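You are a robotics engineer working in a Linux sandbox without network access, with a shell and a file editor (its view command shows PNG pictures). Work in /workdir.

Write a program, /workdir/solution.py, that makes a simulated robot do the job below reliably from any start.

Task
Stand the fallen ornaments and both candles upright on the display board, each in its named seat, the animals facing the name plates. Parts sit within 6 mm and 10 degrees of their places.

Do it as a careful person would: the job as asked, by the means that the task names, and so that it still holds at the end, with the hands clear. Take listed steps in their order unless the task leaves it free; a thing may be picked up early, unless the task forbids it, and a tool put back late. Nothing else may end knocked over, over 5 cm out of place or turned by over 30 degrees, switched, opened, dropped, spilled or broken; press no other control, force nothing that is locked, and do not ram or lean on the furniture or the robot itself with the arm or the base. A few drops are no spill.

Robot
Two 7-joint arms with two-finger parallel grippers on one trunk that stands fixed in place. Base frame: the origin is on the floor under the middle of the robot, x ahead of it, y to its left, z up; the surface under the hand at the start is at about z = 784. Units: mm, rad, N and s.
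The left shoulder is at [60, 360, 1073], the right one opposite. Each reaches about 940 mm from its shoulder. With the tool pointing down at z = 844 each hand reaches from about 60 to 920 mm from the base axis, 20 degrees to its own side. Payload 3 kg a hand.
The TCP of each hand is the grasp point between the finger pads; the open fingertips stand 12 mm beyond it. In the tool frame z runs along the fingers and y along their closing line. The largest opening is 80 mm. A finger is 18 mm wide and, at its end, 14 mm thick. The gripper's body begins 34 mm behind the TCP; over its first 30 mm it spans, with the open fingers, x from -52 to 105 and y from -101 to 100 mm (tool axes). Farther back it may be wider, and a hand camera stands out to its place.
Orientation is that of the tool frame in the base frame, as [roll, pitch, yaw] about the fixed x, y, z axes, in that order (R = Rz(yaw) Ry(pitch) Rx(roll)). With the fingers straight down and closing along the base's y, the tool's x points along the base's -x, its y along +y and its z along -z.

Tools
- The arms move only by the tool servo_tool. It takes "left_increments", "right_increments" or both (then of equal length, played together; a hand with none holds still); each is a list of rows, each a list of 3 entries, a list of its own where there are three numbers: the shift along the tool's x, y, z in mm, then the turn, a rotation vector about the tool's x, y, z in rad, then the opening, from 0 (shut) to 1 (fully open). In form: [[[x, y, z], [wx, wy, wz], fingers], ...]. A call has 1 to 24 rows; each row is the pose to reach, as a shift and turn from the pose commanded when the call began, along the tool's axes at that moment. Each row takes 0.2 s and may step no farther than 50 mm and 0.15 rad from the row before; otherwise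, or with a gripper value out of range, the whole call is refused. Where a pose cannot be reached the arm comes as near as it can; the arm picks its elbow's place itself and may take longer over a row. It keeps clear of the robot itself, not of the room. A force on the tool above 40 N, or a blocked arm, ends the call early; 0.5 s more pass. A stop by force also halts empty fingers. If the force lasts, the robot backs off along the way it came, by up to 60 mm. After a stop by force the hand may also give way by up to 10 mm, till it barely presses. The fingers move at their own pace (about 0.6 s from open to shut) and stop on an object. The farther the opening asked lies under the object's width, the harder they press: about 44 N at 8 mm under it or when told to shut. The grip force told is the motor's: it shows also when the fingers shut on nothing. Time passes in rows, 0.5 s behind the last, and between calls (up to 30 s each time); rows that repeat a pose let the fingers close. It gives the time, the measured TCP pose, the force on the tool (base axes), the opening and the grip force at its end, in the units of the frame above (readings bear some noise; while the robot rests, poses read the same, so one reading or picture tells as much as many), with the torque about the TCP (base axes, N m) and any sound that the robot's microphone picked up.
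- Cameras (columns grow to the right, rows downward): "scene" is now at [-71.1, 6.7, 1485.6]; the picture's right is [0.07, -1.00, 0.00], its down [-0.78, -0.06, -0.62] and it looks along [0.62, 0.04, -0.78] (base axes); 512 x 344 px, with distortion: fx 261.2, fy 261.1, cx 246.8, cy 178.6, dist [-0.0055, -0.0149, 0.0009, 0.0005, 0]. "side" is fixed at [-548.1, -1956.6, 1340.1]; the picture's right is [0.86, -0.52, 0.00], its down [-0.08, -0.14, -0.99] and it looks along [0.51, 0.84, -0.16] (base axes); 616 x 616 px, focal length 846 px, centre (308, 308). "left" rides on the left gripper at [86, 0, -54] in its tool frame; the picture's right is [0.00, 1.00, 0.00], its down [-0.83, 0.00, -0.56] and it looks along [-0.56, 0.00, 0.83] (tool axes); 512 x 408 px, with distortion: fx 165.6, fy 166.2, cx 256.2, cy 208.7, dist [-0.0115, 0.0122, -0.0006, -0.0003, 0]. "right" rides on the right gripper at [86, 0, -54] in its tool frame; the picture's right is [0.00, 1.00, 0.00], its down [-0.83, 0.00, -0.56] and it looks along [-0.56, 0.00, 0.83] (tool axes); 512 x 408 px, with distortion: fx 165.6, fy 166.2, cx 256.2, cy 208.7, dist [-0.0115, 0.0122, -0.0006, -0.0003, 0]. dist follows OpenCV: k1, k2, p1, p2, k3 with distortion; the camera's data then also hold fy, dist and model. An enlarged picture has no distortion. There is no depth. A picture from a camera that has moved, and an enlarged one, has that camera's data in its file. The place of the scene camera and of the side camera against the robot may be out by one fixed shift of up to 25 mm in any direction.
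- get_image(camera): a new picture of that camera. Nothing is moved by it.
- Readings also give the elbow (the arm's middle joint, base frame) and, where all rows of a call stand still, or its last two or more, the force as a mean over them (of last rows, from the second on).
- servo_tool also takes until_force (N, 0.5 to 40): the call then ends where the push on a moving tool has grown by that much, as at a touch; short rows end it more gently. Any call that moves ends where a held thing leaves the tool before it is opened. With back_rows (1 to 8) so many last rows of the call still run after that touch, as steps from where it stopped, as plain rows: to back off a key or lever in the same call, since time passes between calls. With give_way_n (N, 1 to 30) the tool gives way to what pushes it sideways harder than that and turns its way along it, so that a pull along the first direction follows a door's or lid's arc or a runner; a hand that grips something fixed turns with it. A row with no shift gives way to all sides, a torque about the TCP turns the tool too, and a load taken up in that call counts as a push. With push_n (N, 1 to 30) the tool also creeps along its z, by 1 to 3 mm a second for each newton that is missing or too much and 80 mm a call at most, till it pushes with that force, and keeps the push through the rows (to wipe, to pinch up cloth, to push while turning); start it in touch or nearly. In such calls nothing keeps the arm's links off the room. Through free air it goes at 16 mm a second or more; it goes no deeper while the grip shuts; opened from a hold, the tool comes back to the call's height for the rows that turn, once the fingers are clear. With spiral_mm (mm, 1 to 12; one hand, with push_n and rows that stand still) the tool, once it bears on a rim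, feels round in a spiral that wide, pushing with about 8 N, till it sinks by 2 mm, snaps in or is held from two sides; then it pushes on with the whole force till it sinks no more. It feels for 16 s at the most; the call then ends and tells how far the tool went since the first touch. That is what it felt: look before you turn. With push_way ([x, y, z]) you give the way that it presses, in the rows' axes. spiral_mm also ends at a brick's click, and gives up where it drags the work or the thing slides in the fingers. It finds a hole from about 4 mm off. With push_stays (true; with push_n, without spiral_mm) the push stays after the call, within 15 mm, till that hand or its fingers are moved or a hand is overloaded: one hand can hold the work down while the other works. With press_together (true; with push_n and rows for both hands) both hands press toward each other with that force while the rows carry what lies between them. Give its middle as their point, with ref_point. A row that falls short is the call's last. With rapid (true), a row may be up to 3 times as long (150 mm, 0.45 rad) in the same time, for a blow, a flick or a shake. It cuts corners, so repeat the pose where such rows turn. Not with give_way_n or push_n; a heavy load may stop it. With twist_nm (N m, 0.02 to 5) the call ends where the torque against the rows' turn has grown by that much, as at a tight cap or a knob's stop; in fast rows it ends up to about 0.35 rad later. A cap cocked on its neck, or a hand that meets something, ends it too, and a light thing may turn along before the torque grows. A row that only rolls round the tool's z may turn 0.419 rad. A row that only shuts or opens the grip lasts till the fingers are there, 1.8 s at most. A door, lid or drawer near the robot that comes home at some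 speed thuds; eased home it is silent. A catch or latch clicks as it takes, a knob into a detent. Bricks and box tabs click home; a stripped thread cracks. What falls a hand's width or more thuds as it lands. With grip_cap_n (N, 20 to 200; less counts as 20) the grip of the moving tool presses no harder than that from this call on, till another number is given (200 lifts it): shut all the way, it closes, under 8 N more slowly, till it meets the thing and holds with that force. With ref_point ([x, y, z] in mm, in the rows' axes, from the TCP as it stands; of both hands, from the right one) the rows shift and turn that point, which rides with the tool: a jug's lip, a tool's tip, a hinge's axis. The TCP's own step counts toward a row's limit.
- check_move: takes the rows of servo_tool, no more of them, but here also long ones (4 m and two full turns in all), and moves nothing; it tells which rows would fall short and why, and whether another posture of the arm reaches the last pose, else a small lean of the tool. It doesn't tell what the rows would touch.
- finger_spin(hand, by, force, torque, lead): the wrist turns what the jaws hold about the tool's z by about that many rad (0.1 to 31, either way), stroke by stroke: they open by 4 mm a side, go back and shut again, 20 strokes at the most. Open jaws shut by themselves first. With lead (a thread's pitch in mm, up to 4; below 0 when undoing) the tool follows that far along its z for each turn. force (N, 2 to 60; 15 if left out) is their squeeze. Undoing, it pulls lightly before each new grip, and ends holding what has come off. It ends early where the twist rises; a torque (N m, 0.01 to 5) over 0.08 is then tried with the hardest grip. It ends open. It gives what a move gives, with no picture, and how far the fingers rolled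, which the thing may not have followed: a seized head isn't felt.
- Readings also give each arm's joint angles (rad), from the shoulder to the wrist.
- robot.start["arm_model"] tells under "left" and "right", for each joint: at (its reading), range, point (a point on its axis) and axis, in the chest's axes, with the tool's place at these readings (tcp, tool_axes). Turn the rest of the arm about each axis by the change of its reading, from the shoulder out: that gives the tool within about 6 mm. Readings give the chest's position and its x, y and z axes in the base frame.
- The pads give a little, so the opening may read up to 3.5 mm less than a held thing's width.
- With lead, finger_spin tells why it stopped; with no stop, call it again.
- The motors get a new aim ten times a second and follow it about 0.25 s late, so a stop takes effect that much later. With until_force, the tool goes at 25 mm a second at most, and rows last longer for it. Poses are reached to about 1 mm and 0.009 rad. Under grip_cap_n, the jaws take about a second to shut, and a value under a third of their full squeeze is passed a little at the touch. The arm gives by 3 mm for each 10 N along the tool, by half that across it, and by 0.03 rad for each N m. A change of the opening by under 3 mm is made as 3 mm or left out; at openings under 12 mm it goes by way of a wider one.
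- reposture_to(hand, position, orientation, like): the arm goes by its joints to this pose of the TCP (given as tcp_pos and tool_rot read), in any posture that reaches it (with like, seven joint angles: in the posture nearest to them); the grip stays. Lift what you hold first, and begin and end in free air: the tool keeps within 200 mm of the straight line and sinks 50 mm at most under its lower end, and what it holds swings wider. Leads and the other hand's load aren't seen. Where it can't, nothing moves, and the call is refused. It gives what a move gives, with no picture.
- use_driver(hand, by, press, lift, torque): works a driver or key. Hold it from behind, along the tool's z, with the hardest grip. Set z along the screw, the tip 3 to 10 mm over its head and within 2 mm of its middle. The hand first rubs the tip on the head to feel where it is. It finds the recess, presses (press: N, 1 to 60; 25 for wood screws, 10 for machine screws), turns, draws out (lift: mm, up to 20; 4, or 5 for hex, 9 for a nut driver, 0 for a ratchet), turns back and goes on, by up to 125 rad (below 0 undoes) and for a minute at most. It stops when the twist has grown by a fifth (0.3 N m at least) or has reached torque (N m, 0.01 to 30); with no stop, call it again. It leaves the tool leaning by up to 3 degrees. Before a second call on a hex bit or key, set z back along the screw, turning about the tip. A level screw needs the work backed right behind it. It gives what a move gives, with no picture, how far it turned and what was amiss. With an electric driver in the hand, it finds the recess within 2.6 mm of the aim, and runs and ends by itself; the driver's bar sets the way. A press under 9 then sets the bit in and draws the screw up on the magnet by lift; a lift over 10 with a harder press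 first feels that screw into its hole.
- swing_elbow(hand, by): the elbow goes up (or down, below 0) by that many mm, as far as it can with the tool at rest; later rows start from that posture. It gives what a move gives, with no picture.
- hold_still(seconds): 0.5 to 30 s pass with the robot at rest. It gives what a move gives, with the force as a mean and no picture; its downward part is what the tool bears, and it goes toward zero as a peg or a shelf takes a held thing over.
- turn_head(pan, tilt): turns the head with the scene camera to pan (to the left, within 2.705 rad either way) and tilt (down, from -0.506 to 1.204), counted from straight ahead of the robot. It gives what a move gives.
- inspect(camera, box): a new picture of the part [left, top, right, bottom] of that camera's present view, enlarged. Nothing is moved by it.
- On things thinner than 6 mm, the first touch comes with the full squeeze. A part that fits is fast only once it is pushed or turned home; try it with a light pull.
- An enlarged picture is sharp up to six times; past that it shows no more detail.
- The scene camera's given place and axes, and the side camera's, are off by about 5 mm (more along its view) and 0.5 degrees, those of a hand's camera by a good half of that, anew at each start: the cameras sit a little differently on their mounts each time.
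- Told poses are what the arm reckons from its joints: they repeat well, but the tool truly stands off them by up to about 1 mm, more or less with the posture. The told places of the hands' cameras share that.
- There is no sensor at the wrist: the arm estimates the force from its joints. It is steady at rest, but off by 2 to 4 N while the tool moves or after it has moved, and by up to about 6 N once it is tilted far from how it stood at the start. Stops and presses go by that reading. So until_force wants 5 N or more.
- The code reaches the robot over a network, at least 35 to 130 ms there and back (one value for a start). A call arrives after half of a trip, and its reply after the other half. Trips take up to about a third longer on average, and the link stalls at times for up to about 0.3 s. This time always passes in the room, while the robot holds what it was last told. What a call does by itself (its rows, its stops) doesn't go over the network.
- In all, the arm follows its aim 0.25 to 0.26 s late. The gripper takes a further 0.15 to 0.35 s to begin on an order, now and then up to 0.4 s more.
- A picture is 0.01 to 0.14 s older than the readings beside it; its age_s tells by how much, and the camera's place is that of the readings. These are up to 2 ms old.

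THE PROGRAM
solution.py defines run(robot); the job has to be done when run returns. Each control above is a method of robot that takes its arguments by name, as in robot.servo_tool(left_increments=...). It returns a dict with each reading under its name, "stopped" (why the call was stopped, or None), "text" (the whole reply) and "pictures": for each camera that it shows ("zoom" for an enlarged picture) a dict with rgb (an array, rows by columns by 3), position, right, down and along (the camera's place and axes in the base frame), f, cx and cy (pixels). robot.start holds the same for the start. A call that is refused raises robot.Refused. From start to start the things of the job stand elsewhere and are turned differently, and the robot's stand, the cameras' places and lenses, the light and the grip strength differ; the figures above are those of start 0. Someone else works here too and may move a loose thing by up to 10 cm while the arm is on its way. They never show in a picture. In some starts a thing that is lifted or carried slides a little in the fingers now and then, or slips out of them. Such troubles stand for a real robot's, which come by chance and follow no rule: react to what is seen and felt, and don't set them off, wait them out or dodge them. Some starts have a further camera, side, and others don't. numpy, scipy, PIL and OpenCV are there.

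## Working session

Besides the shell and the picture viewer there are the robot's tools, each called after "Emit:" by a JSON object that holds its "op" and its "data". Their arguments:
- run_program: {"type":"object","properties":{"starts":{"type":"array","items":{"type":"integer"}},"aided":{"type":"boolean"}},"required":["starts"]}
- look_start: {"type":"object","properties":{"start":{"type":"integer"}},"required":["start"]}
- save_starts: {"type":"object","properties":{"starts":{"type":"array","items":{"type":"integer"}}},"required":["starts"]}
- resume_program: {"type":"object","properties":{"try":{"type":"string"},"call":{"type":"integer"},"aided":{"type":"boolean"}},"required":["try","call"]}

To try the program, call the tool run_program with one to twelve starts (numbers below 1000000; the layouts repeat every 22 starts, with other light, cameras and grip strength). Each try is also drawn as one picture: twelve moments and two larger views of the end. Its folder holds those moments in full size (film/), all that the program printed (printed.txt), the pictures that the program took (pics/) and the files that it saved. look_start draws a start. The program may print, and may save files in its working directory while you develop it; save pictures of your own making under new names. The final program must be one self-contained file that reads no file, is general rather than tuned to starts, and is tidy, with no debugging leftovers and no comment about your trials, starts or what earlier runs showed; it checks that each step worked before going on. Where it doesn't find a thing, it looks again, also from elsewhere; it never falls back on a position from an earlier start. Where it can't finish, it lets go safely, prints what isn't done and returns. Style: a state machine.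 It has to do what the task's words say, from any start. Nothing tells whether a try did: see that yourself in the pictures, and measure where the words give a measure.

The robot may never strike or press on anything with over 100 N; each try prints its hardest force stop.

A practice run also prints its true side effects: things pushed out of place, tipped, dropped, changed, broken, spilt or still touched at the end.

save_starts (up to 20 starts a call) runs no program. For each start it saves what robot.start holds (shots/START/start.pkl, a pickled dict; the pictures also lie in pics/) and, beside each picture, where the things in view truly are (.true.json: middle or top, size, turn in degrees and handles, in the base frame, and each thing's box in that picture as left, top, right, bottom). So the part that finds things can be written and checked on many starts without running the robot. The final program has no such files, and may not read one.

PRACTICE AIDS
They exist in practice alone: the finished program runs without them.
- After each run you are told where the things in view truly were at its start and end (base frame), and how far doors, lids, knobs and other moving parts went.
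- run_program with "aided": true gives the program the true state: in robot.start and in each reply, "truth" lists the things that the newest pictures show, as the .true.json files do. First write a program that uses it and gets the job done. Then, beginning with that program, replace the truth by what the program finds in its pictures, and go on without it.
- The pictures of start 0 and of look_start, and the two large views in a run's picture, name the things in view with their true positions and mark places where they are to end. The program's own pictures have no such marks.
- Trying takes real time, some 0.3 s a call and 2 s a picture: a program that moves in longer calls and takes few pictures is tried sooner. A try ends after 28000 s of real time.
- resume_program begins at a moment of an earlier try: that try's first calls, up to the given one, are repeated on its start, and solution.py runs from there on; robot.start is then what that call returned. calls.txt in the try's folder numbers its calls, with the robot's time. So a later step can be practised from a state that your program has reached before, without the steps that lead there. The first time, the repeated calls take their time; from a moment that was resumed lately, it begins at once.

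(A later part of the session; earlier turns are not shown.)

```bash
cd /workdir && cat src/35_shapes.py
```

```text
# ------------------------------------------------------- the things of the job

ONE, PAIR, ROUND, SQUARE = range(4)
ALL_ROUND, HALF_ROUND = range(0, 360, 10), range(0, 181, 10)
SIDEWAYS = [side + lean for side in (0, 180) for lean in range(-50, 51, 10)]
DEPTHS = ((12.5, 0.0), (9.0, 1.5), (5.5, 6.0))      # how far the fingertips pass the grip's point, and the cost
SIDE_RESTS = ((0, 0), (88, 0), (-88, 0), (113, -4), (-113, -4), (180, -6), (0, 40))


class Grasp:
    """A tool pose in a thing's own frame, with the width that the fingers meet there and what using it costs.

    A rough one may turn the thing, and only does to get it out of a tight place.
    """

    def __init__(self, tool, width, cost=0.0, rough=False):
        self.tool, self.width, self.cost, self.rough = tool, width, cost, rough
        self.opening = min(OPENING, 2 * math.ceil((width + 9) / 2))
        self.lean = math.acos(np.clip(-tool[2, 2], -1, 1)) / DEG

    def carried(self, shape):
        """The balls of a thing that is held like this, in the tool frame."""
        return move_balls(inverse(self.tool), shape.balls)

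    def headroom(self):
        """How far the hand stays above the ground when the thing stands upright."""
        balls = move_balls(self.tool, np.vstack([Gripper.at(self.opening).points, WRIST_BALLS]))
        return (balls[:, 2] - balls[:, 3]).min()


class Shape:
    """A thing's form. Each part is the hull of some spheres (x, y, z, radius) and has one colour.

    The origin is the middle of the footprint, z is up and x is where an animal looks. Rests are the
    (roll, pitch) at which it can lie, leans those at which its foliage can prop it up. The sign is the
    colour that it is spotted by. A grip is a point, a closing line, the angles about that line to come
    from, and a cost. A disc (z, radius, up or down) is a pale round face. A crease is an edge that shows
    within the outline: its two ends, the faces that meet there and what kind of edge it is.
    """

    def __init__(self, parts, sign, rests, grips, rough_grips=(), folds=1, foliage=(), leans=(), discs=(), creases=()):
        self.sign, self.folds, self.leafy = sign, folds, bool(foliage)
        self.grips = [(*grip, False) for grip in grips] + [(*grip, True) for grip in rough_grips]
        self.rests, self.leans = ([turn(Y, pitch) @ turn(X, roll) for roll, pitch in angles] for angles in (rests, leans))
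        self.discs, self.creases = discs, creases
        self.foliage = np.array(foliage, float).reshape(-1, 4)
        self.parts, balls = [], [self.foliage]
        for colour, kind, spheres in parts:
            spheres = np.array(spheres, float)
            if kind in (ONE, PAIR):
                for side in (1, -1)[:1 + kind]:
                    self.parts.append((colour, spheres * (1, side, 1, 1)))
                    balls += [self.strung(a, b) for a, b in itertools.combinations_with_replacement(self.parts[-1][1], 2)]
            else:
                self.parts.append((colour, np.vstack([self.ring(sphere, kind, 32 if kind == ROUND else 4) for sphere in spheres])))
                balls.append(self.packed(spheres[0], spheres[-1], kind))
        self.spheres = np.vstack([spheres for _, spheres in self.parts])
        self.balls = np.unique(np.vstack(balls).round(2), axis=0)
        low, high = (self.spheres[:, :3] - self.spheres[:, 3:]).min(0), (self.spheres[:, :3] + self.spheres[:, 3:]).max(0)
        self.centre, self.radius, self.height = (low + high) / 2, np.linalg.norm(high - low) / 2, high[2]
        self.least_width = (high - low).min()
        marked = np.vstack([self.foliage] + [spheres for colour, spheres in self.parts if colour == sign])
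        self.sign_centre = np.average(marked[:, :3], 0, marked[:, 3] ** 2)

    @staticmethod
    def strung(a, b):
        return np.linspace(a, b, 1 + math.ceil(np.linalg.norm((a - b)[:3]) / max(5, 0.8 * min(a[3], b[3]))))

    @staticmethod
    def ring(sphere, kind, count):
        angles = (np.arange(count) / count + 1 / 8) * 2 * math.pi
        around = np.column_stack([np.cos(angles), np.sin(angles)])
        if kind == SQUARE:
            around /= np.abs(around).max(1, keepdims=True)
        return np.hstack([around * sphere[0], np.tile(sphere[2:], (count, 1))])

    def packed(self, bottom, top, kind, radius=7.0):
        """Balls that line the walls of a round or square part."""
        bottom, top = [np.array([x + r - radius, 0, z + end * (r - radius), radius])
                       for (x, _, z, r), end in ((bottom, -1), (top, 1))]
        if top[2] < bottom[2]:
            return np.zeros((0, 4))
        layers = np.linspace(bottom, top, 2 + int((top[2] - bottom[2]) / 12))
        return np.vstack([self.ring(layer, kind, 8 if top[0] < 13 else 16) for layer in layers])

    def silhouettes(self, local, count):
        """Each part's silhouette for an eye that sees the thing at this pose: corners and supporting lines."""
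        angles = np.arange(count) * 2 * math.pi / count
        ways = np.column_stack([np.cos(angles), np.sin(angles)])
        centres, radii = apply(local, self.spheres[:, :3]), self.spheres[:, 3:]
        along, depth = centres[:, :2] @ ways.T, np.maximum(centres[:, 2:], radii + 1)
        reach = (along * depth + radii * np.sqrt(along ** 2 + depth ** 2 - radii ** 2)) / (depth ** 2 - radii ** 2)
        ends = np.cumsum([0] + [len(spheres) for _, spheres in self.parts])
        outermost = np.array([first + reach[first:end].argmax(0) for first, end in zip(ends, ends[1:])])
        lines = reach[outermost, np.arange(count)]
        normals = unit(np.dstack([np.broadcast_to(ways, lines.shape + (2,)), -lines]))
        return centres[outermost] + normals * radii[outermost], lines, ways

    def outline(self, frame, eye, spacing=1.5):
        """Points on the outline as seen from the eye, their outward normals and what each belongs to."""
        sight = looking(eye, apply(frame, self.centre))
        corners, lines, ways = self.silhouettes(inverse(sight) @ frame, 48)
        sides = (np.roll(corners, -1, 1) - corners).reshape(-1, 3)
        normals = np.cross(sides, unit(corners.reshape(-1, 3)))
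        lengths = np.linalg.norm(normals, axis=1)
        ends = np.cumsum(lengths)
        stations = np.arange(spacing / 2, ends[-1], spacing)
        side = np.searchsorted(ends, stations)
        points = corners.reshape(-1, 3)[side] + sides[side] * (1 - (ends[side] - stations) / lengths[side])[:, None]
        part = side // len(ways)
        outside = (((points[:, :2] / points[:, 2:]) @ ways.T)[:, None] - lines).max(2) * points[:, 2:]
        outside[np.arange(len(points)), part] = 1
        free = outside.min(1) > 0.05
        colours = np.array([colour for colour, _ in self.parts])
        pieces = [(apply(sight, points[free]), unit(normals[side[free]]) @ sight[:3, :3].T, colours[part[free]])]
        for rim in self.disc_rims(frame, eye):
            across = unit(np.cross(np.roll(rim, -1, 0) - np.roll(rim, 1, 0), rim - eye))
            near = (rim - rim.mean(0)) @ unit(eye - rim.mean(0)) > -2
            pieces.append((rim[near], across[near], np.full(near.sum(), "pale")))
        for ends, faces, kind in self.creases:
            (first, last), faces = apply(frame, ends), faces @ frame[:3, :3].T
            if (faces @ unit(eye - (first + last) / 2)).min() > 0.15:
                line = np.linspace(first, last, int(np.linalg.norm(last - first) / spacing))
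                pieces.append((line, unit(np.cross(last - first, line - eye)), np.full(len(line), kind)))
        return [np.concatenate(column) for column in zip(*pieces)]

    def disc_rims(self, frame, eye):
        """The rims of the discs that face the eye."""
        own = apply(inverse(frame), eye)
        return [apply(frame, self.ring((radius, 0, z, 0), ROUND, 48)[:, :3])
                for z, radius, facing in self.discs if unit(own - Z * z)[2] * facing > 0.2]

    def landmarks(self, frame):
        """A few points spread over the thing."""
        return apply(frame, self.spheres[::1 + len(self.spheres) // 16, :3])

    def lowest(self, frame):
        """Height of the lowest point, foliage aside."""
        return float((apply(frame, self.spheres[:, :3])[:, 2] - self.spheres[:, 3]).min())

    def resting(self, rotation, place):
        """The pose with this rotation that has its centre over a place on the ground."""
        frame = pose(rotation, np.asarray(place, float) - rotation @ self.centre)
        return shifted(frame, Z * (place[2] - self.lowest(frame)))

    def variants(self, frame):
        """All poses that cannot be told from this one."""
        count = 1 if self.leafy else self.folds
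        if self.discs and abs(frame[2, 2]) < 0.7:
            frame = tool_pose(frame[:3, 3], frame[:3, 2], Z)
        return np.array([frame @ pose(turn(Z, 360 * k / count)) for k in range(count)])

    def grasps(self):
        """All ways to grip along the grips that keep the hand clear of the thing."""
        found = []
        for point, closing, angles, cost, rough in self.grips:
            across = unit(np.cross(closing, np.cross(-Z if abs(closing[2]) < 0.7 else Y, closing)))
            for angle, flip, (depth, toll) in itertools.product(angles, (1, -1), DEPTHS):
                tool = backed(tool_pose(point, turn(closing, angle) @ across, closing * flip), FINGERTIP - depth)
                balls = move_balls(inverse(tool), self.balls)
                outside = np.maximum(np.abs(balls[:, [0, 2]] - (0, PAD_MIDDLE)) - 9, 0)
                bulge = balls[:, 3] ** 2 - (outside ** 2).sum(1)
                sides, bulge = balls[bulge > 0, 1], np.sqrt(bulge[bulge > 0])
                if not len(sides):
                    continue
                low, high = (sides - bulge).min(), (sides + bulge).max()
                grasp = Grasp(tool @ pose(None, Y * (low + high) / 2), high - low, cost + toll, rough)
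                balls[:, 1] -= (low + high) / 2
                swept = np.vstack([balls + (0, 0, back, 0) for back in (0, 8, 16, 28)])
                slack = (Gripper.at(grasp.opening).boxes.distance(swept[:, :3]) - swept[:, 3]).min()
                pinched = (Gripper.at(grasp.width + 1).boxes.distance(balls[:, :3]) - balls[:, 3]).min()
                if slack > 1.5 and pinched > -0.5 and abs(low + high) < 10:
                    grasp.cost += max(0, 4 - slack) / 3
                    found.append(grasp)
        return found


def animal_grips(waist, height, hip, shoulder, feet):
    """Across the flanks, from back to belly between the legs, or from back to feet. Places are along the body."""
    grips = [((waist, 0, height), Y, ALL_ROUND, 0)]
    grips += [((x, 0, height - 2), Y, range(-40, 41, 10), abs(x - waist) / 40)
              for x in (hip, (hip + waist) / 2, (waist + shoulder) / 2, shoulder)]
    for roll in range(-30, 31, 10):
        closing = turn(X, roll) @ Z
        grips += [((waist - back, 0, height), closing, SIDEWAYS, abs(roll) / 100 + back / 20) for back in (0, 3)]
        grips += [((x, 0, height) - 9 * closing, closing, SIDEWAYS, 0.5 + abs(roll) / 50) for x in feet if abs(roll) < 30]
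    return grips + [((waist, 0, height), turn(X, roll) @ Z, ALL_ROUND[::2], 2) for roll in (-75, -60, -45, 45, 60, 75)]


def limb_grips(head, legs):
    """By the head, which is at (x, z), or across a pair of legs."""
    closings = [turn(Y, pitch) @ Z for pitch in (-40, -20, 0, 20, 40)] + [turn(X, roll) @ Z for roll in (-60, -30, 30, 60, 90)]
    grips = [((head[0], 0, head[1]), closing, abs(closing[1])) for closing in closings]
    grips += [((x, 0, 9), Y, 2) for x in legs]
    return [(point, closing, ALL_ROUND[::2], cost) for point, closing, cost in grips]


def pot_grips(heights, leans):
    """From each of the four sides, under the leaves. The lower the grip, the more a tilted pot sags in it."""
    return [(turn(Z, yaw) @ (-19.5, 0, z), turn(Z, yaw) @ Y, [-lean for lean in leans], (64 - z) / 8)
            for yaw in range(0, 360, 90) for z in heights]


def pot_creases():
    """The corners of the walls, the border of the bottom, and both borders of the light band round the top."""
    side = [([(26.4, 26.4, 8), (33.9, 33.9, 72)], [X, Y], "corner"), ([(26, -22, 0.7), (26, 22, 0.7)], [X, -Z], "corner"),
            ([(35.5, 31, 81), (35.5, -31, 81)], [X, Z], "band"), ([(33.8, -30, 82.4), (33.8, 30, 82.4)], [Z], "band")]
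    return [(ends @ turn(Z, yaw), faces @ turn(Z, yaw), kind) for yaw in range(0, 360, 90) for ends, faces, kind in side]


SHAPES = {
    "lion": Shape([
        ("ochre", ONE, [(-19.2, 0, 36.7, 11.4), (19.1, 0, 36.8, 13.4)]),
        ("brown", ONE, [(31.3, 0, 44.8, 16.1)]),
        ("ochre", ONE, [(43.2, 0, 45.8, 9.6), (53.3, 0, 41.9, 5.1)]),
        ("ochre", PAIR, [(-21.1, 8.5, 29.6, 6.1), (-21.2, 8.6, 4.2, 4.2)]),
        ("ochre", PAIR, [(21.2, 8.6, 29.4, 6.0), (21.2, 8.6, 4.2, 4.2)]),
        ("ochre", ONE, [(-30.6, 0, 41.5, 1.6), (-41.6, 0, 20.9, 2.4)])],
        "ochre", SIDE_RESTS, animal_grips(0, 37, -18, 23, (-19,)), limb_grips((31, 45), (21, -21))),
    "panda": Shape([
        ("white", ONE, [(-15.0, 0, 33.5, 16.6), (6.9, 0, 34.6, 17.1)]),
        ("black", ONE, [(17.7, 0, 35.0, 16.9)]),
        ("white", ONE, [(38.9, 0, 40.0, 13.6), (50.7, 0, 36.4, 6.7)]),
        ("black", PAIR, [(36.0, 10.7, 52.0, 3.9)]),
        ("black", PAIR, [(-19.0, 10.2, 24.1, 7.5), (-19.2, 10.1, 5.3, 5.3)]),
        ("black", PAIR, [(19.0, 10.0, 25.8, 7.6), (19.1, 10.1, 5.4, 5.4)]),
        ("black", ONE, [(-11.6, 0, 26.7, 9.8), (12.4, 0, 27.2, 9.7)])],
        "black", SIDE_RESTS, animal_grips(0, 34, -17, 19, (-17, 17)), limb_grips((39, 40), (19, -19))),
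    "rhino": Shape([
        ("slate", ONE, [(-18.0, 0, 36.1, 16.4), (18.9, 0, 36.6, 17.8)]),
        ("slate", ONE, [(31.2, 0, 36.1, 13.1), (55.2, 0, 27.4, 7.3)]),
        ("slate", ONE, [(57.5, 0, 33.6, 3.4), (63.2, 0, 48.0, 0.8)]),
        ("slate", PAIR, [(36.3, 6.8, 49.6, 1.8)]),
        ("slate", PAIR, [(-19.8, 10.8, 27.5, 8.6), (-20.0, 11.2, 6.0, 6.0)]),
        ("slate", PAIR, [(20.3, 10.7, 28.9, 8.6), (20.1, 11.2, 6.0, 6.0)]),
        ("slate", ONE, [(-33.3, 0, 41.2, 2.3), (-38.0, 0, 26.4, 1.5)])],
        "slate", SIDE_RESTS, animal_grips(0, 36, -18, 20, (-18, 18)), limb_grips((44, 32), (20, -20))),
    "tiger": Shape([
        ("orange", ONE, [(-22.3, 0, 40.3, 12.9), (21.1, 0, 35.5, 13.4)]),
        ("orange", PAIR, [(27.4, 4.1, 49.6, 8.2), (31.2, 8.3, 39.9, 8.6)]),
        ("orange", ONE, [(31.4, 0, 35.1, 13.2), (50.7, 0, 42.9, 9.2)]),
        ("orange", ONE, [(59.5, 0, 41.7, 13.5), (69.2, 0, 38.1, 9.7), (59.4, 7.5, 35.3, 6.8), (59.4, -7.5, 35.3, 6.8)]),
        ("orange", PAIR, [(55.3, 12.5, 55.9, 3.0), (57.0, 7.7, 50.1, 4.4)]),
        ("orange", ONE, [(28.5, 9.4, 32.1, 6.8), (33.4, 10.1, 5.2, 3.3)]),
        ("orange", ONE, [(34.1, 10.1, 3.8, 3.8), (38.5, 10.1, 2.9, 3.0)]),
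        ("orange", ONE, [(28.8, -9.8, 31.4, 6.8), (25.8, -10.3, 7.1, 3.5)]),
        ("orange", ONE, [(27.2, -10.3, 3.9, 3.7), (31.5, -10.2, 3.1, 3.0)]),
        ("orange", ONE, [(-21.5, 7.2, 39.2, 8.4), (-13.6, 9.4, 22.1, 5.6)]),
        ("orange", ONE, [(-17.9, 9.7, 18.2, 3.5), (-15.4, 9.7, 6.0, 3.1)]),
        ("orange", ONE, [(-14.3, 9.8, 3.4, 3.3), (-9.5, 9.9, 2.9, 2.9)]),
        ("orange", ONE, [(-21.3, -7.1, 38.4, 9.5), (-22.2, -10.7, 24.6, 5.9)]),
        ("orange", ONE, [(-25.1, -10.5, 23.1, 5.5), (-39.4, -10.7, 15.2, 3.3)]),
        ("orange", ONE, [(-40.5, -10.8, 14.5, 3.3), (-37.5, -10.7, 3.3, 3.1)]),
        ("orange", ONE, [(-37.0, -10.6, 3.3, 3.3), (-32.6, -10.6, 3.0, 2.9)]),
        ("orange", ONE, [(-32.0, 0, 45.3, 3.5), (-41.8, 0.3, 38.6, 2.3)]),
        ("orange", ONE, [(-41.9, 0.5, 36.0, 2.3), (-48.3, 2.3, 17.3, 2.0)]),
        ("orange", ONE, [(-49.8, 2.3, 15.7, 2.1), (-59.8, 2.5, 13.6, 1.9)])],
        "orange", SIDE_RESTS, animal_grips(7, 38, -20, 30, (31,)), limb_grips((62, 41), (30,))),
    "candle": Shape(
        [("gold", ROUND, [(19.65, 0, 4.6, 4.6), (24.8, 0, 62.0, 0.5)])],
        "gold", ((0, 0), (-88, 0), (180, 0)),
        [((0, 0, z), X, HALF_ROUND, abs(z - 33) / 40) for z in (31, 40, 47)] + [((0, 0, 31), Z, (0,), 1.0)],
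        [((0, 0, 31), turn(Y, skew) @ X, range(50, 131, 20), abs(skew) / 15) for skew in (-30, -15, 15, 30)]
        + [((0, 0, 31), turn(axis, skew) @ Z, (0,), abs(skew) / 15) for axis in (X, Y) for skew in (-10, 10)],
        folds=12, discs=((0, 15.0, -1), (62.5, 22.4, 1))),
    "spray": Shape([
        ("green", SQUARE, [(13.7, 0, 3.6, 3.6), (13.9, 0, 27.5, 3.7)]),
        ("white", SQUARE, [(13.5, 0, 29.5, 4.1), (13.65, 0, 78.1, 4.4)]),
        ("grey", ROUND, [(11.2, 0, 82.0, 1.2), (10.35, 0, 106.05, 1.75)])],
        "green", ((0, 0), (90, 0)),
        [((0, 0, z), X, HALF_ROUND, abs(z - 46) / 60) for z in (46, 60, 73)],
        [((0, 0, z), turn(Z, skew) @ X, range(70, 111, 10), abs(skew) / 15) for z in (46, 60) for skew in (-25, 25, 45)]
        + [((0, -9, z), X, range(70, 111, 10), 2) for z in (34, 46, 60)], folds=4),
    "pot": Shape(
        [("white", SQUARE, [(24.3, 0, 2.5, 2.5), (33.1, 0, 78.6, 3.0)])],
        "leaf", ((0, 0), (0, 84)), pot_grips((54, 64), range(60, 121, 10)) + pot_grips((34, 44), (60, 70, 80)),
        pot_grips((34, 44), range(90, 121, 10)), folds=4, creases=pot_creases(),
        leans=((-65, 0), (-60, -31), (0, -48), (33, -40), (55, 0), (63, 27)),
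        foliage=[(-49, -10, 95, 14), (-2, -36, 98, 18), (10, 0, 114, 33), (-86, -4, 131, 36), (-41, 16, 135, 51),
                 (-34, 64, 138, 29), (-86, -56, 142, 24), (-142, -36, 150, 20), (-34, -88, 154, 27), (-30, -4, 162, 63),
                 (-96, 12, 168, 48), (-2, -36, 182, 50), (-90, -72, 194, 36), (-106, -136, 198, 27), (-58, -100, 210, 42),
                 (-58, 48, 210, 40), (-16, -114, 222, 42), (-22, 0, 226, 74), (-86, -160, 234, 23), (-134, -144, 240, 36),
                 (-46, -12, 238, 58), (18, -60, 242, 39), (18, 84, 262, 23), (-76, -128, 270, 30), (2, -44, 270, 56),
                 (10, -120, 274, 21), (-18, -32, 282, 49), (26, -76, 298, 40), (34, 62, 302, 32), (18, 0, 294, 44)]),
}
```

```bash
cd /workdir && cat dev/offline.py && cat > /tmp/c53.py <<'EOF'
d=load_rec("037_start53")
v1,v0=d['view'](111),d['view'](110)
print(v1.rec.keys())
cell=v1.camera.cell
shape=SHAPES['candle']
P=[p for n,p in d['views'][111]['things'] if n=='candle']
old=P[0]
views=[v1,v0]
def show(t,f): print(t,six(f),[round(agreement(shape,f,v,()),2) for v in views],[shows_other_end(shape,f,v,()) for v in views])
show('old',old)
for r in (NEAR_SEARCH,WIDE_SEARCH):
    show('fit1',fit_resting(shape,old,views[:1],(),r)); show('joint',fit_resting(shape,old,views,(),r))
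new=[p for n,p in d['views'][112]['things'] if n=='candle'][0]
show('new',new)
for r in (NEAR_SEARCH,WIDE_SEARCH):
    show('upended',fit_resting(shape,new@pose(turn(X,180),Z*shape.height),views,(),r))
show('upended raw',new@pose(turn(X,180),Z*shape.height))
print(d['views'][111].get('truth'))
EOF
tools/run.sh /tmp/c53.py 2>&1 | tail -20
```

```text
import pickle,sys,time,json,glob
sys.path.insert(0,'/workdir/tools')
from grid import grid
np.set_printoptions(precision=2,suppress=True,linewidth=200)
class OffCam:
    def __init__(s,name): s.cell=None; s.name=name; s.error=np.eye(4); s.cast=np.zeros(3); s.anchor=None; s.hand=name in HANDS
def old_views(run,cams):
    out=[]
    for p in pickle.load(open(f'/workdir/runs/{run}/shots.pkl','rb')):
        if p['cam'] not in cams: continue
        boxes=[]
        for h,T,w in (('left',p['TL'],p['wl']),('right',p['TR'],p['wr'])): boxes+=(Gripper.at(w).in_view if h==p['cam'] else Gripper.at(w).boxes).moved(T)
        v=View(cams[p['cam']],p,boxes,np.vstack([move_balls(T,WRIST_BALLS) for T in (p['TL'],p['TR'])])); v.tag=p['tag']; v.rgb=p['rgb']; out.append(v)
    return out
def draw(v,pts,size=320,zoom=True,cols=None):
    uv=v.pixels(pts)
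    if not len(uv): return np.zeros((size,size,3),np.uint8)
    c=(uv.min(0)+uv.max(0))/2; k=size/(np.ptp(uv,axis=0).max()*1.3)
    if not zoom: c=v.size/2; k=size/v.size.max()
    M=np.array([[k,0,size/2-k*c[0]],[0,k,size/2-k*c[1]]])
    im=cv2.warpAffine(v.rgb[:,:,::-1].copy(),M,(size,size),flags=cv2.INTER_CUBIC); im=cv2.convertScaleAbs(im,alpha=110/max(im.mean(),50))
    for i,u in enumerate(uv@M[:,:2].T+M[:,2]): cv2.circle(im,tuple((u*8).astype(int)),5,(255,0,255) if cols is None or cols[i] else (0,255,0),-1,cv2.LINE_AA,3)
    return im
def six(T): return np.r_[T[:3,3],Rotation.from_matrix(T[:3,:3]).as_euler('xyz',degrees=True)]
def load_rec(run,final=True):
    d=pickle.load(open(sorted(glob.glob(f'/workdir/runs/{run}*/rec.pkl'),key=len)[0],'rb')); cams={n:OffCam(n) for n in('left','right','scene')}
    for r in d['views']:
        r['things']=[('pot' if n=='flo'+'wers' else n,p) for n,p in r['things']]; r['tag']=r['tag'].replace('flo'+'wers','pot')
        if 'fitted' in r and r['fitted'][0]=='flo'+'wers': r['fitted']=('pot',r['fitted'][1])
    for n,c in cams.items(): c.error=d['errors'][n]; c.cast=d['casts'][n]
    d['cams']=cams; cc=Cell.__new__(Cell); cc.board=cc.room=d['board']
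    for c in cams.values(): c.cell=cc
    def view(i):
        r=d['views'][i]; p=dict(r['picture']); p['rgb']=cv2.imdecode(p['jpg'],1)
        v=View(cams[r['cam']],p,[b for n,h in r['hands'].items() for b in (Gripper.at(h[1]).in_view if n==r['cam'] else Gripper.at(h[1]).boxes).moved(h[0])],r['balls']); v.rgb=p['rgb']; v.tag=r['tag']; v.rec=r; v.number=i; v.told=r.get('anchor',np.eye(4))@v.told; return v
    d['view']=view; d['tags']=[(r['cam'],r['tag']) for r in d['views']]
    d['of']=lambda tag,hand: [view(i) for i,(c,t) in enumerate(d['tags']) if t==tag and (c!='scene')==hand]
    return d
def known(d,i,name=None,k=0):
    r=d['views'][i]; P=[p for n,p in r['things'] if n==name]; return P[k]
def screens_of(d,i,name,k=0):
    r=d['views'][i]; skip=[j for j,(n,p) in enumerate(r['things']) if n==name][k]
    return [move_balls(p,SHAPES[n].balls) for j,(n,p) in enumerate(r['things']) if j!=skip and p is not None]
def show(v,shape,frame,size=280,screens=()):
    p=shape.outline(frame,v.eye)[0]; return draw(v,p,size,cols=v.sees(p,screens))
def true_of(d,name):
    out={}
    for r in d['views']:
        for t in r['truth'] or ():
            if name in t['name'] and 'small' not in t['name'] and 'snuffer' not in t['name']: out[tuple(np.round(np.array(t['centre'])/30))]=t
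    return list(out.values())
def cell_at(d,i,n=0):
    c=Cell(FakeRobot(n)); r=d['views'][i]; c.board=c.room=d['board']; c.freshener=r['freshener']
    for t,(_,p),s in zip(c.things,r['things'],r['seats']): t.pose=p; t.seat=None if s is None else SEATS[s]
    for h in c.hands.values(): c.robot.set(h.name,h.arm.outline(h.home[None])[0][0],h.home)
    c.readings.update(c.robot.r); return c
dict_keys(['picture', 'cam', 'boxes', 'balls', 'tag', 'truth', 'error', 'cast', 'board', 'time', 'things', 'seats', 'freshener', 'hands', 'anchor'])
old [790.57 151.74 811.51 -91.51   0.8  -53.54] [0.7, 0.83] [False, np.False_]
fit1 [789.73 150.51 801.8  -84.33   0.81 -53.01] [0.84, 0.19] [False, np.True_]
joint [789.98 150.76 803.02 -85.41   0.81 -53.25] [0.94, 0.19] [False, np.True_]
fit1 [789.57 150.46 801.1  -83.75   0.81 -53.2 ] [0.84, 0.19] [False, np.True_]
joint [790.   150.66 802.83 -85.34   0.81 -53.27] [0.94, 0.2] [False, np.True_]
new [840.39 188.42 805.28  96.23   0.79 -52.96] [0.81, 0.35] [False, np.False_]
upended [789.85 150.56 801.6  -84.69   0.82 -53.21] [0.94, 0.19] [False, np.True_]
upended [789.78 150.55 801.23 -84.21   0.82 -53.22] [0.84, 0.19] [False, np.True_]
upended raw [790.74 151.08 798.5  -83.77   0.79 -52.96] [0.65, 0.19] [False, np.True_]
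[{'name': 'room spray bottle', 'centre': [529.0, 354.0, 849.0], 'size': [36.0, 36.0, 108.0], 'yaw': 0.0, 'tilt': 0, 'foot_top_z': [795.0, 903.0]}, {'name': 'toy panda', 'centre': [515.0, 271.0, 823.0], 'size': [89.0, 36.0, 57.0], 'yaw': 180.0, 'tilt': 0, 'foot_top_z': [795.0, 852.0]}, {'name': 'toy rhino', 'centre': [515.0, 188.0, 823.0], 'size': [103.0, 40.0, 55.0], 'yaw': -180.0, 'tilt': 0, 'foot_top_z': [795.0, 850.0]}, {'name': 'gold candle', 'centre': [816.0, 171.0, 809.0], 'size': [51.0, 51.0, 62.0], 'yaw': -53.0, 'tilt': 89, 'foot_top_z': [780.0, 837.0]}, {'name': 'gold candle', 'centre': [815.0, 79.0, 815.0], 'size': [51.0, 51.0, 62.0], 'yaw': -92.0, 'tilt': 0, 'foot_top_z': [784.0, 846.0]}, {'name': 'toy lion', 'centre': [523.0, -58.0, 826.0], 'size': [102.0, 34.0, 62.0], 'yaw': 180.0, 'tilt': 0, 'foot_top_z': [795.0, 857.0]}, {'name': 'toy tiger', 'centre': [851.0, -45.0, 801.0], 'size': [140.0, 35.0, 60.0], 'yaw': 159.0, 'tilt': 87, 'foot_top_z': [782.0, 820.0]}, {'name': 'artificial flower pot', 'centre': [749.0, -275.0, 877.0], 'size': [278.0, 215.0, 326.0], 'yaw': -104.0, 'tilt': 84, 'foot_top_z': [752.0, 1001.0]}, {'name': 'air freshener', 'centre': [831.0, 321.0, 890.0], 'size': [83.0, 68.0, 212.0], 'yaw': -106.0, 'tilt': 0, 'foot_top_z': [784.0, 996.0]}, {'name': 'air freshener lid', 'centre': [811.0, 327.0, 892.0], 'handles': [[808.0, 328.0, 986.0]], 'moves': 'turns', 'axis': [-0.28, -0.96, 0.0], 'pivot': [799.0, 331.0, 797.0], 'now': -0.0, 'shut_open': [0.0, 92.0]}, {'name': 'socket switch', 'centre': [941.0, 53.0, 854.0], 'handles': [[936.0, 53.0, 839.0], [939.0, 53.0, 870.0]], 'moves': 'turns', 'axis': [0.0, -1.0, 0.0], 'pivot': [942.0, 53.0, 854.0], 'now': -6.0, 'shut_open': [-6.0, 6.0]}, {'name': 'flat tray', 'centre': [672.0, 130.0, 788.0], 'size':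 [460.0, 140.0, 9.0], 'yaw': -90.0, 'tilt': 0, 'foot_top_z': [784.0, 793.0]}, {'name': 'display board', 'centre': [518.0, 65.0, 792.0], 'size': [680.0, 130.0, 17.0], 'yaw': -90.0, 'tilt': 0, 'foot_top_z': [784.0, 801.0]}]
```

```bash
cd /workdir && PYTHONPATH=tools python3 - <<'EOF'
from sub import *
sub('src/66_search.py','''    if any(shows_other_end(shape, frame, view, screens) for view in views):
        upended = fit_resting(shape, frame @ pose(turn(X, 180), Z * shape.height), views, screens)
        frame = max(frame, upended, key=lambda one: mean_agreement(shape, one, views, screens))
    thing.pose = frame
''','''    thing.pose = right_way_round(shape, frame, views, screens)
''')
sub('src/54_finder.py','''def colour_match(''','''def right_way_round(shape, frame, views, screens):
    """The pose or, for a candle that shows its other end, the upended one. Each is fitted to each view alone to decide."""
    def merit(guess):
        return sum(max(agreement(shape, fit_resting(shape, guess, [view], screens, reaches), view, screens)
                       for reaches in (NEAR_SEARCH, WIDE_SEARCH)) for view in views)

    if not any(shows_other_end(shape, frame, view, screens) for view in views):
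        return frame
    return max(frame, fit_resting(shape, frame @ pose(turn(X, 180), Z * shape.height), views, screens), key=merit)


def colour_match(''')
EOF
cat >> /tmp/c53.py <<'EOF'
j=fit_resting(shape,old,views,(),NEAR_SEARCH)
show('decided',right_way_round(shape,j,views,()))
for g in (j,new):
  for v in views:
    for r in (NEAR_SEARCH,WIDE_SEARCH):
        f=fit_resting(shape,g,[v],(),r); print(v.number,six(f),agreement(shape,f,v,()))
EOF
tools/run.sh /tmp/c53.py 2>&1 | tail -9 | cut -c1-200
```

```text
decided [789.98 150.76 803.02 -85.41   0.81 -53.25] [0.94, 0.19] [False, np.True_]
111 [789.58 150.38 800.58 -83.55   0.79 -53.09] 0.8472945761062601
111 [789.42 150.19 799.64 -82.56   0.79 -53.01] 0.8409134562079408
110 [797.16 152.92 805.9  -90.38   0.89 -54.29] 0.8044616754210527
110 [797.7  152.88 805.81 -90.32   0.91 -54.53] 0.7987681017385417
111 [840.17 188.08 804.47  96.37   0.81 -53.19] 0.8188597741923256
111 [840.1  188.16 804.44  96.34   0.8  -53.06] 0.8177903527745549
110 [847.2  188.1  805.89  97.33   0.88 -53.82] 0.46701184251526906
110 [855.93 193.05 805.25  96.66   0.72 -52.34] 0.3810866174541114
```

```bash
cd /workdir && cat src/10_geometry.py src/30_arm.py src/36_room.py
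```

```text
"""Stands the fallen ornaments and both candles in their named seats on the display board.

The cameras are first set true on the board. Each thing is then found by fitting a model of its form
to the pictures, gripped where there is room, turned upright (by way of the table or the other hand
where one grip cannot do it), lowered into its seat by sight and touch, and checked there.

Units are mm, N and s; angles are in degrees, save for joints and twists (rad). A pose is a 4 x 4 matrix.
"""
import collections
import functools
import itertools
import math

import cv2
import numpy as np
from scipy import ndimage
from scipy.sparse.csgraph import dijkstra
from scipy.spatial.distance import cdist
from scipy.spatial.transform import Rotation


class Trouble(Exception):
    """A step did not work; the state machine recovers and looks again."""


class Refusal(Trouble):
    """The robot would not do a call, and nothing has moved."""


# ------------------------------------------------------------------ geometry

DEG = math.pi / 180
X, Y, Z = np.eye(3)
HANDS = ("left", "right")
NOTHING = np.array([(0, 0, -1e4, 0)])       # one ball (x, y, z, radius) far from everything


def unit(v):
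    v = np.asarray(v, float)
    return v / np.linalg.norm(v, axis=-1, keepdims=True)


def turn(axis, degrees):
    return Rotation.from_rotvec(np.asarray(axis, float) * degrees * DEG).as_matrix()


def rotvec(matrix):
    return Rotation.from_matrix(matrix).as_rotvec()


def euler(matrix):
    """Roll, pitch and yaw."""
    yaw = math.atan2(matrix[1, 0], matrix[0, 0])
    rest = turn(Z, -yaw / DEG) @ matrix
    return [math.atan2(-rest[1, 2], rest[1, 1]), math.atan2(-rest[2, 0], rest[0, 0]), yaw]


def pose(rotation=None, position=(0, 0, 0)):
    result = np.eye(4)
    if rotation is not None:
        result[:3, :3] = rotation
    result[:3, 3] = position
    return result


def inverse(frame):
    return np.linalg.inv(frame)


def apply(frames, points):
    """Points (n, 3) or one point through one frame or a stack of frames."""
    points = np.asarray(points, float)
    moved = np.atleast_2d(points) @ np.swapaxes(frames[..., :3, :3], -1, -2) + frames[..., None, :3, 3]
    return moved[..., 0, :] if points.ndim == 1 else moved


def shifted(frame, shift):
    """The frame moved along the base axes."""
    return pose(None, shift) @ frame


def backed(tool, distance):
    """The tool drawn back along its fingers."""
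    return tool @ pose(None, (0, 0, -distance))


def twist(change):
    """A small motion from a shift and a rotation vector."""
    return pose(Rotation.from_rotvec(change[3:]).as_matrix(), change[:3])


def difference(a, b, at=(0, 0, 0)):
    """Distance in mm (of the point 'at') and angle in degrees between two frames."""
    angle = np.linalg.norm(rotvec(a[:3, :3].T @ b[:3, :3])) / DEG
    return float(np.linalg.norm(apply(a, at) - apply(b, at))), float(angle)


def departs(a, b, distance, angle, at=(0, 0, 0)):
    return np.greater(difference(a, b, at), (distance, angle)).any()


def nearest(frames, frame):
    return min(frames, key=lambda one: difference(one, frame)[1])


def tool_pose(position, approach, closing):
    z = unit(approach)
    y = unit(closing - z * np.dot(closing, z))
    return pose(np.column_stack([np.cross(y, z), y, z]), position)


def looking(eye, target):
    """A frame at the eye whose z points at the target."""
    sight = unit(target - eye)
    return tool_pose(eye, sight, np.eye(3)[np.abs(sight).argmin()])


def hanging(position, yaw=0, lean=0):
    """The tool pointing down, turned about the vertical and leant toward its camera."""
    return pose(turn(Z, yaw) @ turn(Y, 180 - lean), position)


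class Boxes:
    """Oriented boxes, each given as (frame, lower corner, upper corner)."""

    def __init__(self, boxes):
        self.boxes = [(frame, np.array(low, float), np.array(high, float)) for frame, low, high in boxes]
        self.axes = np.hstack([frame[:3, :3] for frame, _, _ in self.boxes])
        self.offset = np.hstack([apply(frame, (low + high) / 2) @ frame[:3, :3] for frame, low, high in self.boxes])
        self.half = np.array([(high - low) / 2 for _, low, high in self.boxes])

    def distance(self, points):
        """Signed distance of each point to the nearest box."""
        out = np.abs(points @ self.axes - self.offset).reshape(points.shape[:-1] + self.half.shape) - self.half
        deepest = np.maximum(np.maximum(out[..., 0], out[..., 1]), out[..., 2])
        out = np.maximum(out, 0)
        return (np.sqrt(np.einsum("...i,...i->...", out, out)) + np.minimum(deepest, 0)).min(-1)

    def cut(self, eye, points, grow):
        """Whether a box, grown a little, lies between the eye and each point."""
        start = (eye @ self.axes - self.offset).reshape(self.half.shape)
        way = ((points - eye) @ self.axes).reshape((-1,) + self.half.shape)
        way[way == 0] = 1e-9
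        middle, spread = -start / way, (self.half + grow) / np.abs(way)
        enter, leave = (middle - spread).max(2), (middle + spread).min(2)
        return ((enter < leave) & (enter > 0) & (enter < 1.02)).any(1)

    def edge_points(self, spacing):
        points = []
        for frame, low, high in self.boxes:
            counts = np.ceil((high - low) / spacing).astype(int) + 1
            grid = np.array(list(itertools.product(*map(np.linspace, low, high, counts))))
            points.append(apply(frame, grid[((grid == low) | (grid == high)).sum(1) >= 2]))
        return np.vstack(points)

    def moved(self, frame):
        return [(frame @ own, low, high) for own, low, high in self.boxes]


def move_balls(frames, balls):
    centres = apply(frames, balls[..., :3])
    return np.concatenate([centres, np.broadcast_to(balls[..., 3:], centres.shape[:-1] + (1,))], -1)


def screened(eye, points, balls):
    """Whether a ball lies between the eye and each point."""
    centres, ranges = balls[:, :3] - eye, np.linalg.norm(points - eye, axis=1, keepdims=True)
    along = ((points - eye) / ranges) @ centres.T
    return (((centres ** 2).sum(1) - along ** 2 < (balls[:, 3] + 1) ** 2) & (along > 0) & (along < ranges)).any(1)


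def ball_gaps(moving, fixed):
    """Least gap between each set of moving balls (n, k, 4) and the fixed balls (m, 4)."""
    flat = moving.reshape(-1, 4)
    gaps = (cdist(flat[:, :3], fixed[:, :3]) - fixed[:, 3]).min(1) - flat[:, 3]
    return gaps.reshape(moving.shape[:2]).min(1)


# ------------------------------------------------------- the robot's own body

OPENING = 80.0
PAD_MIDDLE, FINGERTIP = 3.0, 12.0
WRIST_BALLS = np.array([(0, 0, -135, 46), (0, 0, -175, 46), (0, 0, -210, 47), (42, 55, -140, 30),
                        (42, -55, -140, 30), (0, 80, -120, 16), (0, -80, -120, 16)], float)


class Gripper:
    """The hand's outline in its tool frame, for one opening."""

    known = {}

    def __init__(self, opening):
        half, same = opening / 2, np.eye(4)
        fingers = [(side, low, high) for side in (same, pose(turn(Z, 180))) for low, high in (
            ((-9, half, -7), (9, half + 14, FINGERTIP)),
            ((-10, half + 3, -15), (10, half + 20, -7)),
            ((-10.5, half + 3, -34), (10.5, half + 26.5, -15)))]
        body = [(same, (-20, -101, -46), (20, 101, -34)),
                (same, (-25, -102, -114), (25, 102, -46)),
                (same, (-53, -16, -84), (-25, 16, -41)),
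                (pose(turn(Y, -34), (90.5, 0, -64.5)), (-12.5, -16, -16), (12.5, 16, 16)),
                (pose(turn(Y, -21), (52, 0, -82)), (-30, -7, -7), (30, 7, 7))]
        self.in_view = Boxes(fingers + [(same, (-20, -101, -46), (11, 101, -35.5))])
        self.boxes = Boxes(fingers + body)
        self.points = np.pad(self.boxes.edge_points(26), ((0, 0), (0, 1)))
        self.fine_points = np.pad(self.boxes.edge_points(6), ((0, 0), (0, 1)))

    @classmethod
    def at(cls, opening):
        opening = round(float(np.clip(opening, 0, OPENING)))
        if opening not in cls.known:
            cls.known[opening] = cls(opening)
        return cls.known[opening]


class Obstacles:
    """Boxes and balls that a hand, its arm and its load have to keep clear of."""

    def __init__(self, boxes, balls):
        self.boxes = Boxes(boxes)
        self.balls = np.vstack([*balls, NOTHING])

    def near(self, balls, reach=60):
        centres, radii = balls[..., :3].reshape(-1, 3), balls[..., 3:].reshape(-1, 1)
        low, high = (centres - radii).min(0) - reach, (centres + radii).max(0) + reach
        inside = ((self.balls[:, :3] + self.balls[:, 3:] > low) & (self.balls[:, :3] - self.balls[:, 3:] < high)).all(1)
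        inside[-1] = True
        return self.balls[inside]

    def hide(self, eye, points):
        return screened(eye, points, self.balls) | self.boxes.cut(eye, points, 0)

    def ball_gap(self, balls):
        """Clearance of each set of balls (n, k, 4)."""
        to_boxes = (self.boxes.distance(balls[..., :3]) - balls[..., 3]).min(1)
        return np.minimum(to_boxes, ball_gaps(balls, self.near(balls)))

    def hand_gap(self, tools, opening):
        """Clearance of the gripper and its wrist at each tool pose (n, 4, 4)."""
        gripper = Gripper.at(opening)
        points = move_balls(tools, gripper.points)
        near = self.near(points)
        to_balls = (gripper.boxes.distance(apply(inverse(tools), near[:, :3])) - near[:, 3]).min(1)
        to_boxes = self.boxes.distance(points[..., :3]).min(1)
        return np.minimum(np.minimum(to_balls, to_boxes), self.ball_gap(move_balls(tools, WRIST_BALLS)))


class Arm:
    """Kinematics and rough outline of one arm, from the robot's arm model."""

    REST = np.array([0, -0.3, 0, 2.2, 0, 1.2, -0.4])
    STIFFNESS = np.array([0.05, 0.1, 0.6, 0, 0.15, 0, 0.02])
    ELBOW_STRETCHED = 0.64

    def __init__(self, model, chest):
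        self.at = np.array(model["at"])
        self.low, self.high = np.array(model["range"]).T
        self.low[3] = self.ELBOW_STRETCHED
        self.points = apply(chest, model["point"])
        self.axes = unit(model["axis"]) @ chest[:3, :3].T
        self.tool = chest @ pose(Rotation.from_matrix(np.array(model["tool_axes"]).T).as_matrix(), model["tcp"])
        self.cross = np.array([np.cross(np.eye(3), axis) for axis in self.axes])
        self.shoulder = self.points[1]
        self.column = np.array([(*(self.shoulder - Z * drop), radius)
                                for drop, radius in ((0, 125), (110, 70), (190, 75), (270, 100))])
        upper, elbow, wrist = self.points[2], self.points[3], self.points[4]
        back = self.axes[4] * np.sign(self.axes[4] @ (elbow - wrist))
        inward = -self.axes[5] * np.sign(self.shoulder[1])
        balls = [(2, self.shoulder + (upper - self.shoulder) * t, 66) for t in (0.45, 0.75)]
        balls += [(3, elbow + self.axes[3] * side, 62) for side in (-50, 50)]
        balls += [(4, wrist + back * along + inward * side, radius) for along, side, radius in (
            (330, 0, 62), (270, 0, 60), (215, 15, 60), (165, 60, 50), (115, 82, 44), (65, 88, 46),
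            (0, 78, 55), (0, 30, 56), (0, 0, 54))]
        self.link = np.array([link for link, _, _ in balls])
        self.balls = np.array([(*centre, radius) for _, centre, radius in balls])

    def links(self, joints):
        """Motion of each link from the model's posture: (n, 7, 4, 4) for joints (n, 7)."""
        angle = (joints - self.at)[..., None, None]
        steps = np.zeros(joints.shape + (4, 4))
        steps[..., :3, :3] = np.eye(3) + np.sin(angle) * self.cross + (1 - np.cos(angle)) * (self.cross @ self.cross)
        steps[..., :3, 3] = self.points - np.einsum("nkij,kj->nki", steps[..., :3, :3], self.points)
        steps[..., 3, 3] = 1
        for k in range(1, 7):
            steps[:, k] = steps[:, k - 1] @ steps[:, k]
        return steps

    def outline(self, joints):
        """Tool poses and the balls of the links."""
        links = self.links(joints)
        own = links[:, self.link]
        balls = np.tile(self.balls, (len(joints), 1, 1))
        balls[..., :3] = np.einsum("nkij,kj->nki", own[..., :3, :3], self.balls[:, :3]) + own[..., :3, 3]
        return links[:, 6] @ self.tool, balls

    def load_gap(self, tools, links, load):
        """Clearance of a load (balls in the tool frame) from the arm itself, at each of its outlines."""
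        own = np.concatenate([links[:, :-4], np.tile(self.column, (len(links), 1, 1))], 1)
        return ball_gaps(move_balls(inverse(tools), own), load)

    def refine(self, tools, joints, rounds, relax):
        """Damped least squares from the given joints; returns the joints and which of them arrived."""
        joints = joints.copy()
        for k in range(rounds):
            links = self.links(joints)
            now = links[:, 6] @ self.tool
            error = np.hstack([(tools[:, :3, 3] - now[:, :3, 3]) / 300,
                               rotvec(tools[:, :3, :3] @ np.swapaxes(now[:, :3, :3], 1, 2))])
            axes = np.einsum("nkij,kj->nki", links[..., :3, :3], self.axes)
            points = np.einsum("nkij,kj->nki", links[..., :3, :3], self.points) + links[..., :3, 3]
            jacobian = np.concatenate([np.cross(axes, now[:, None, :3, 3] - points) / 300, axes], 2)
            pull = np.zeros_like(joints)
            if relax and k < rounds - 6:
                pull = 0.6 * self.STIFFNESS * (self.REST - joints)
                pull += np.maximum(0, self.low + 0.4 - joints) - np.maximum(0, joints - self.high + 0.4)
            rest = error - np.einsum("nki,nk->ni", jacobian, pull)
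            solved = np.linalg.solve(np.swapaxes(jacobian, 1, 2) @ jacobian + 1e-3 * np.eye(6), rest[..., None])
            step = pull + (jacobian @ solved)[..., 0]
            step *= np.minimum(1, 0.5 / np.maximum(np.abs(step).max(1, keepdims=True), 1e-9))
            joints = np.clip(joints + step, self.low + 0.08, self.high - 0.08)
        return joints, np.linalg.norm(error, axis=1) < 0.003

    def postures(self, tools):
        """Several postures for each tool pose (n, k, 7) and their costs (n, k), infinite where there is none."""
        seeds = np.array([(0, 0.1, 0, 2.0, q5, 1.2, q7) for q5 in (-1.2, 1.2) for q7 in (-2.6, -0.8, 1.0)])
        seeds = np.tile(seeds, (len(tools), 1, 1))
        wrist = apply(tools, (0, 0, -200)) - self.shoulder
        seeds[..., 0] = np.arctan2(wrist[:, 1], wrist[:, 0])[:, None] * self.axes[0, 2]
        joints, found = self.refine(np.repeat(tools, seeds.shape[1], 0), seeds.reshape(-1, 7), 32, True)
        return joints.reshape(seeds.shape), np.where(found, self.awkwardness(joints), np.inf).reshape(seeds.shape[:2])

    def awkwardness(self, joints):
        slack = np.minimum(joints - self.low, self.high - joints)
        swung_back = np.maximum(0, np.abs(joints[..., 0]) - 1.5)
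        return (self.STIFFNESS * (joints - self.REST) ** 2 + 20 * np.maximum(0, 0.4 - slack) ** 2).sum(-1) + 6 * swung_back ** 2

    def follow(self, joints, tools):
        """Joints along a run of tool poses, or None where the arm cannot follow."""
        path, found = self.refine(tools, np.tile(joints, (len(tools), 1)), 14, False)
        return path if found.all() else None


# ---------------------------------------------- the board and the room round it
# Places are in the board's frame: origin in the middle of its top, x away from the name plates.
# The room's frame is the board's as it is first found.

TABLE_HEIGHT = 784.0
BOARD_HALF = np.array([65.0, 340.0])
BOARD_THICKNESS = 17.0
POCKET_DEPTH, FELT_DEPTH = 6.0, 3.2
PLATE_X, PLATE_Z, PLATE_HALF = -51.5, 1.0, np.array([9.45, 34.4])
SEAT_X = 11.0
TABLE_TOP = (((-340, -380), (417, 385)), ((-340, 0), (-20, 520)))
FURNITURE = (
    ((-333, -369, -800), (417, 1200, -BOARD_THICKNESS)),                      # table
    ((412, -1500, -800), (700, 1500, 1500)),                                  # wall
    ((-28, 377, -20), (417, 513, 1500)),                                      # pillar
    ((-90, 505, -20), (417, 1200, 1500)),                                     # other people's things
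    ((200, -1500, -800), (417, -495, -40)),                                   # dresser
    ((355, -1500, -40), (417, -495, 1500)),                                   # mirror
    ((220, -1500, 140), (417, -510, 1500)))                                   # curtain
BOARD_BOX = ((*-BOARD_HALF, -BOARD_THICKNESS), (*BOARD_HALF, 0))
BEHIND_BOARD = ((70, -480, -20), (417, 385, 205))
FRESHENER = Shape.strung(np.array([0, 0, 20, 46]), np.array([0, 0, 185, 46]))
ROBOT_STAND = ((-400, -500, 0), (170, 500, 742))                              # in the base frame


class Seat:
    def __init__(self, name, y, length, width):
        self.name, self.centre, self.half = name, np.array([SEAT_X, y, 0.0]), np.array([length, width]) / 2
        self.round = name == "candle"

    def poses(self, board):
        """The ways in which its thing may stand in it; an animal has one, facing the name plate."""
        folds = SHAPES[self.name].folds
        return np.array([board @ pose(turn(Z, 180 + 360 * k / folds), self.centre - Z * POCKET_DEPTH) for k in range(folds)])


SEATS = [Seat("spray", 289.6, 38.7, 38.7), Seat("panda", 206.7, 54.6, 36.2), Seat("rhino", 123.8, 57.6, 39.2),
         Seat("candle", 40.8, 53.1, 53.1), Seat("candle", -42.2, 53.1, 53.1), Seat("lion", -123.3, 57.1, 31.2),
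         Seat("tiger", -200.4, 87.9, 33.2), Seat("pot", -295.6, 59.5, 59.5)]

# The pot comes last, because its flowers overhang the seats beside it.
ORDER = ("panda", "rhino", "lion", "spray", "candle", "candle", "tiger", "pot")
```

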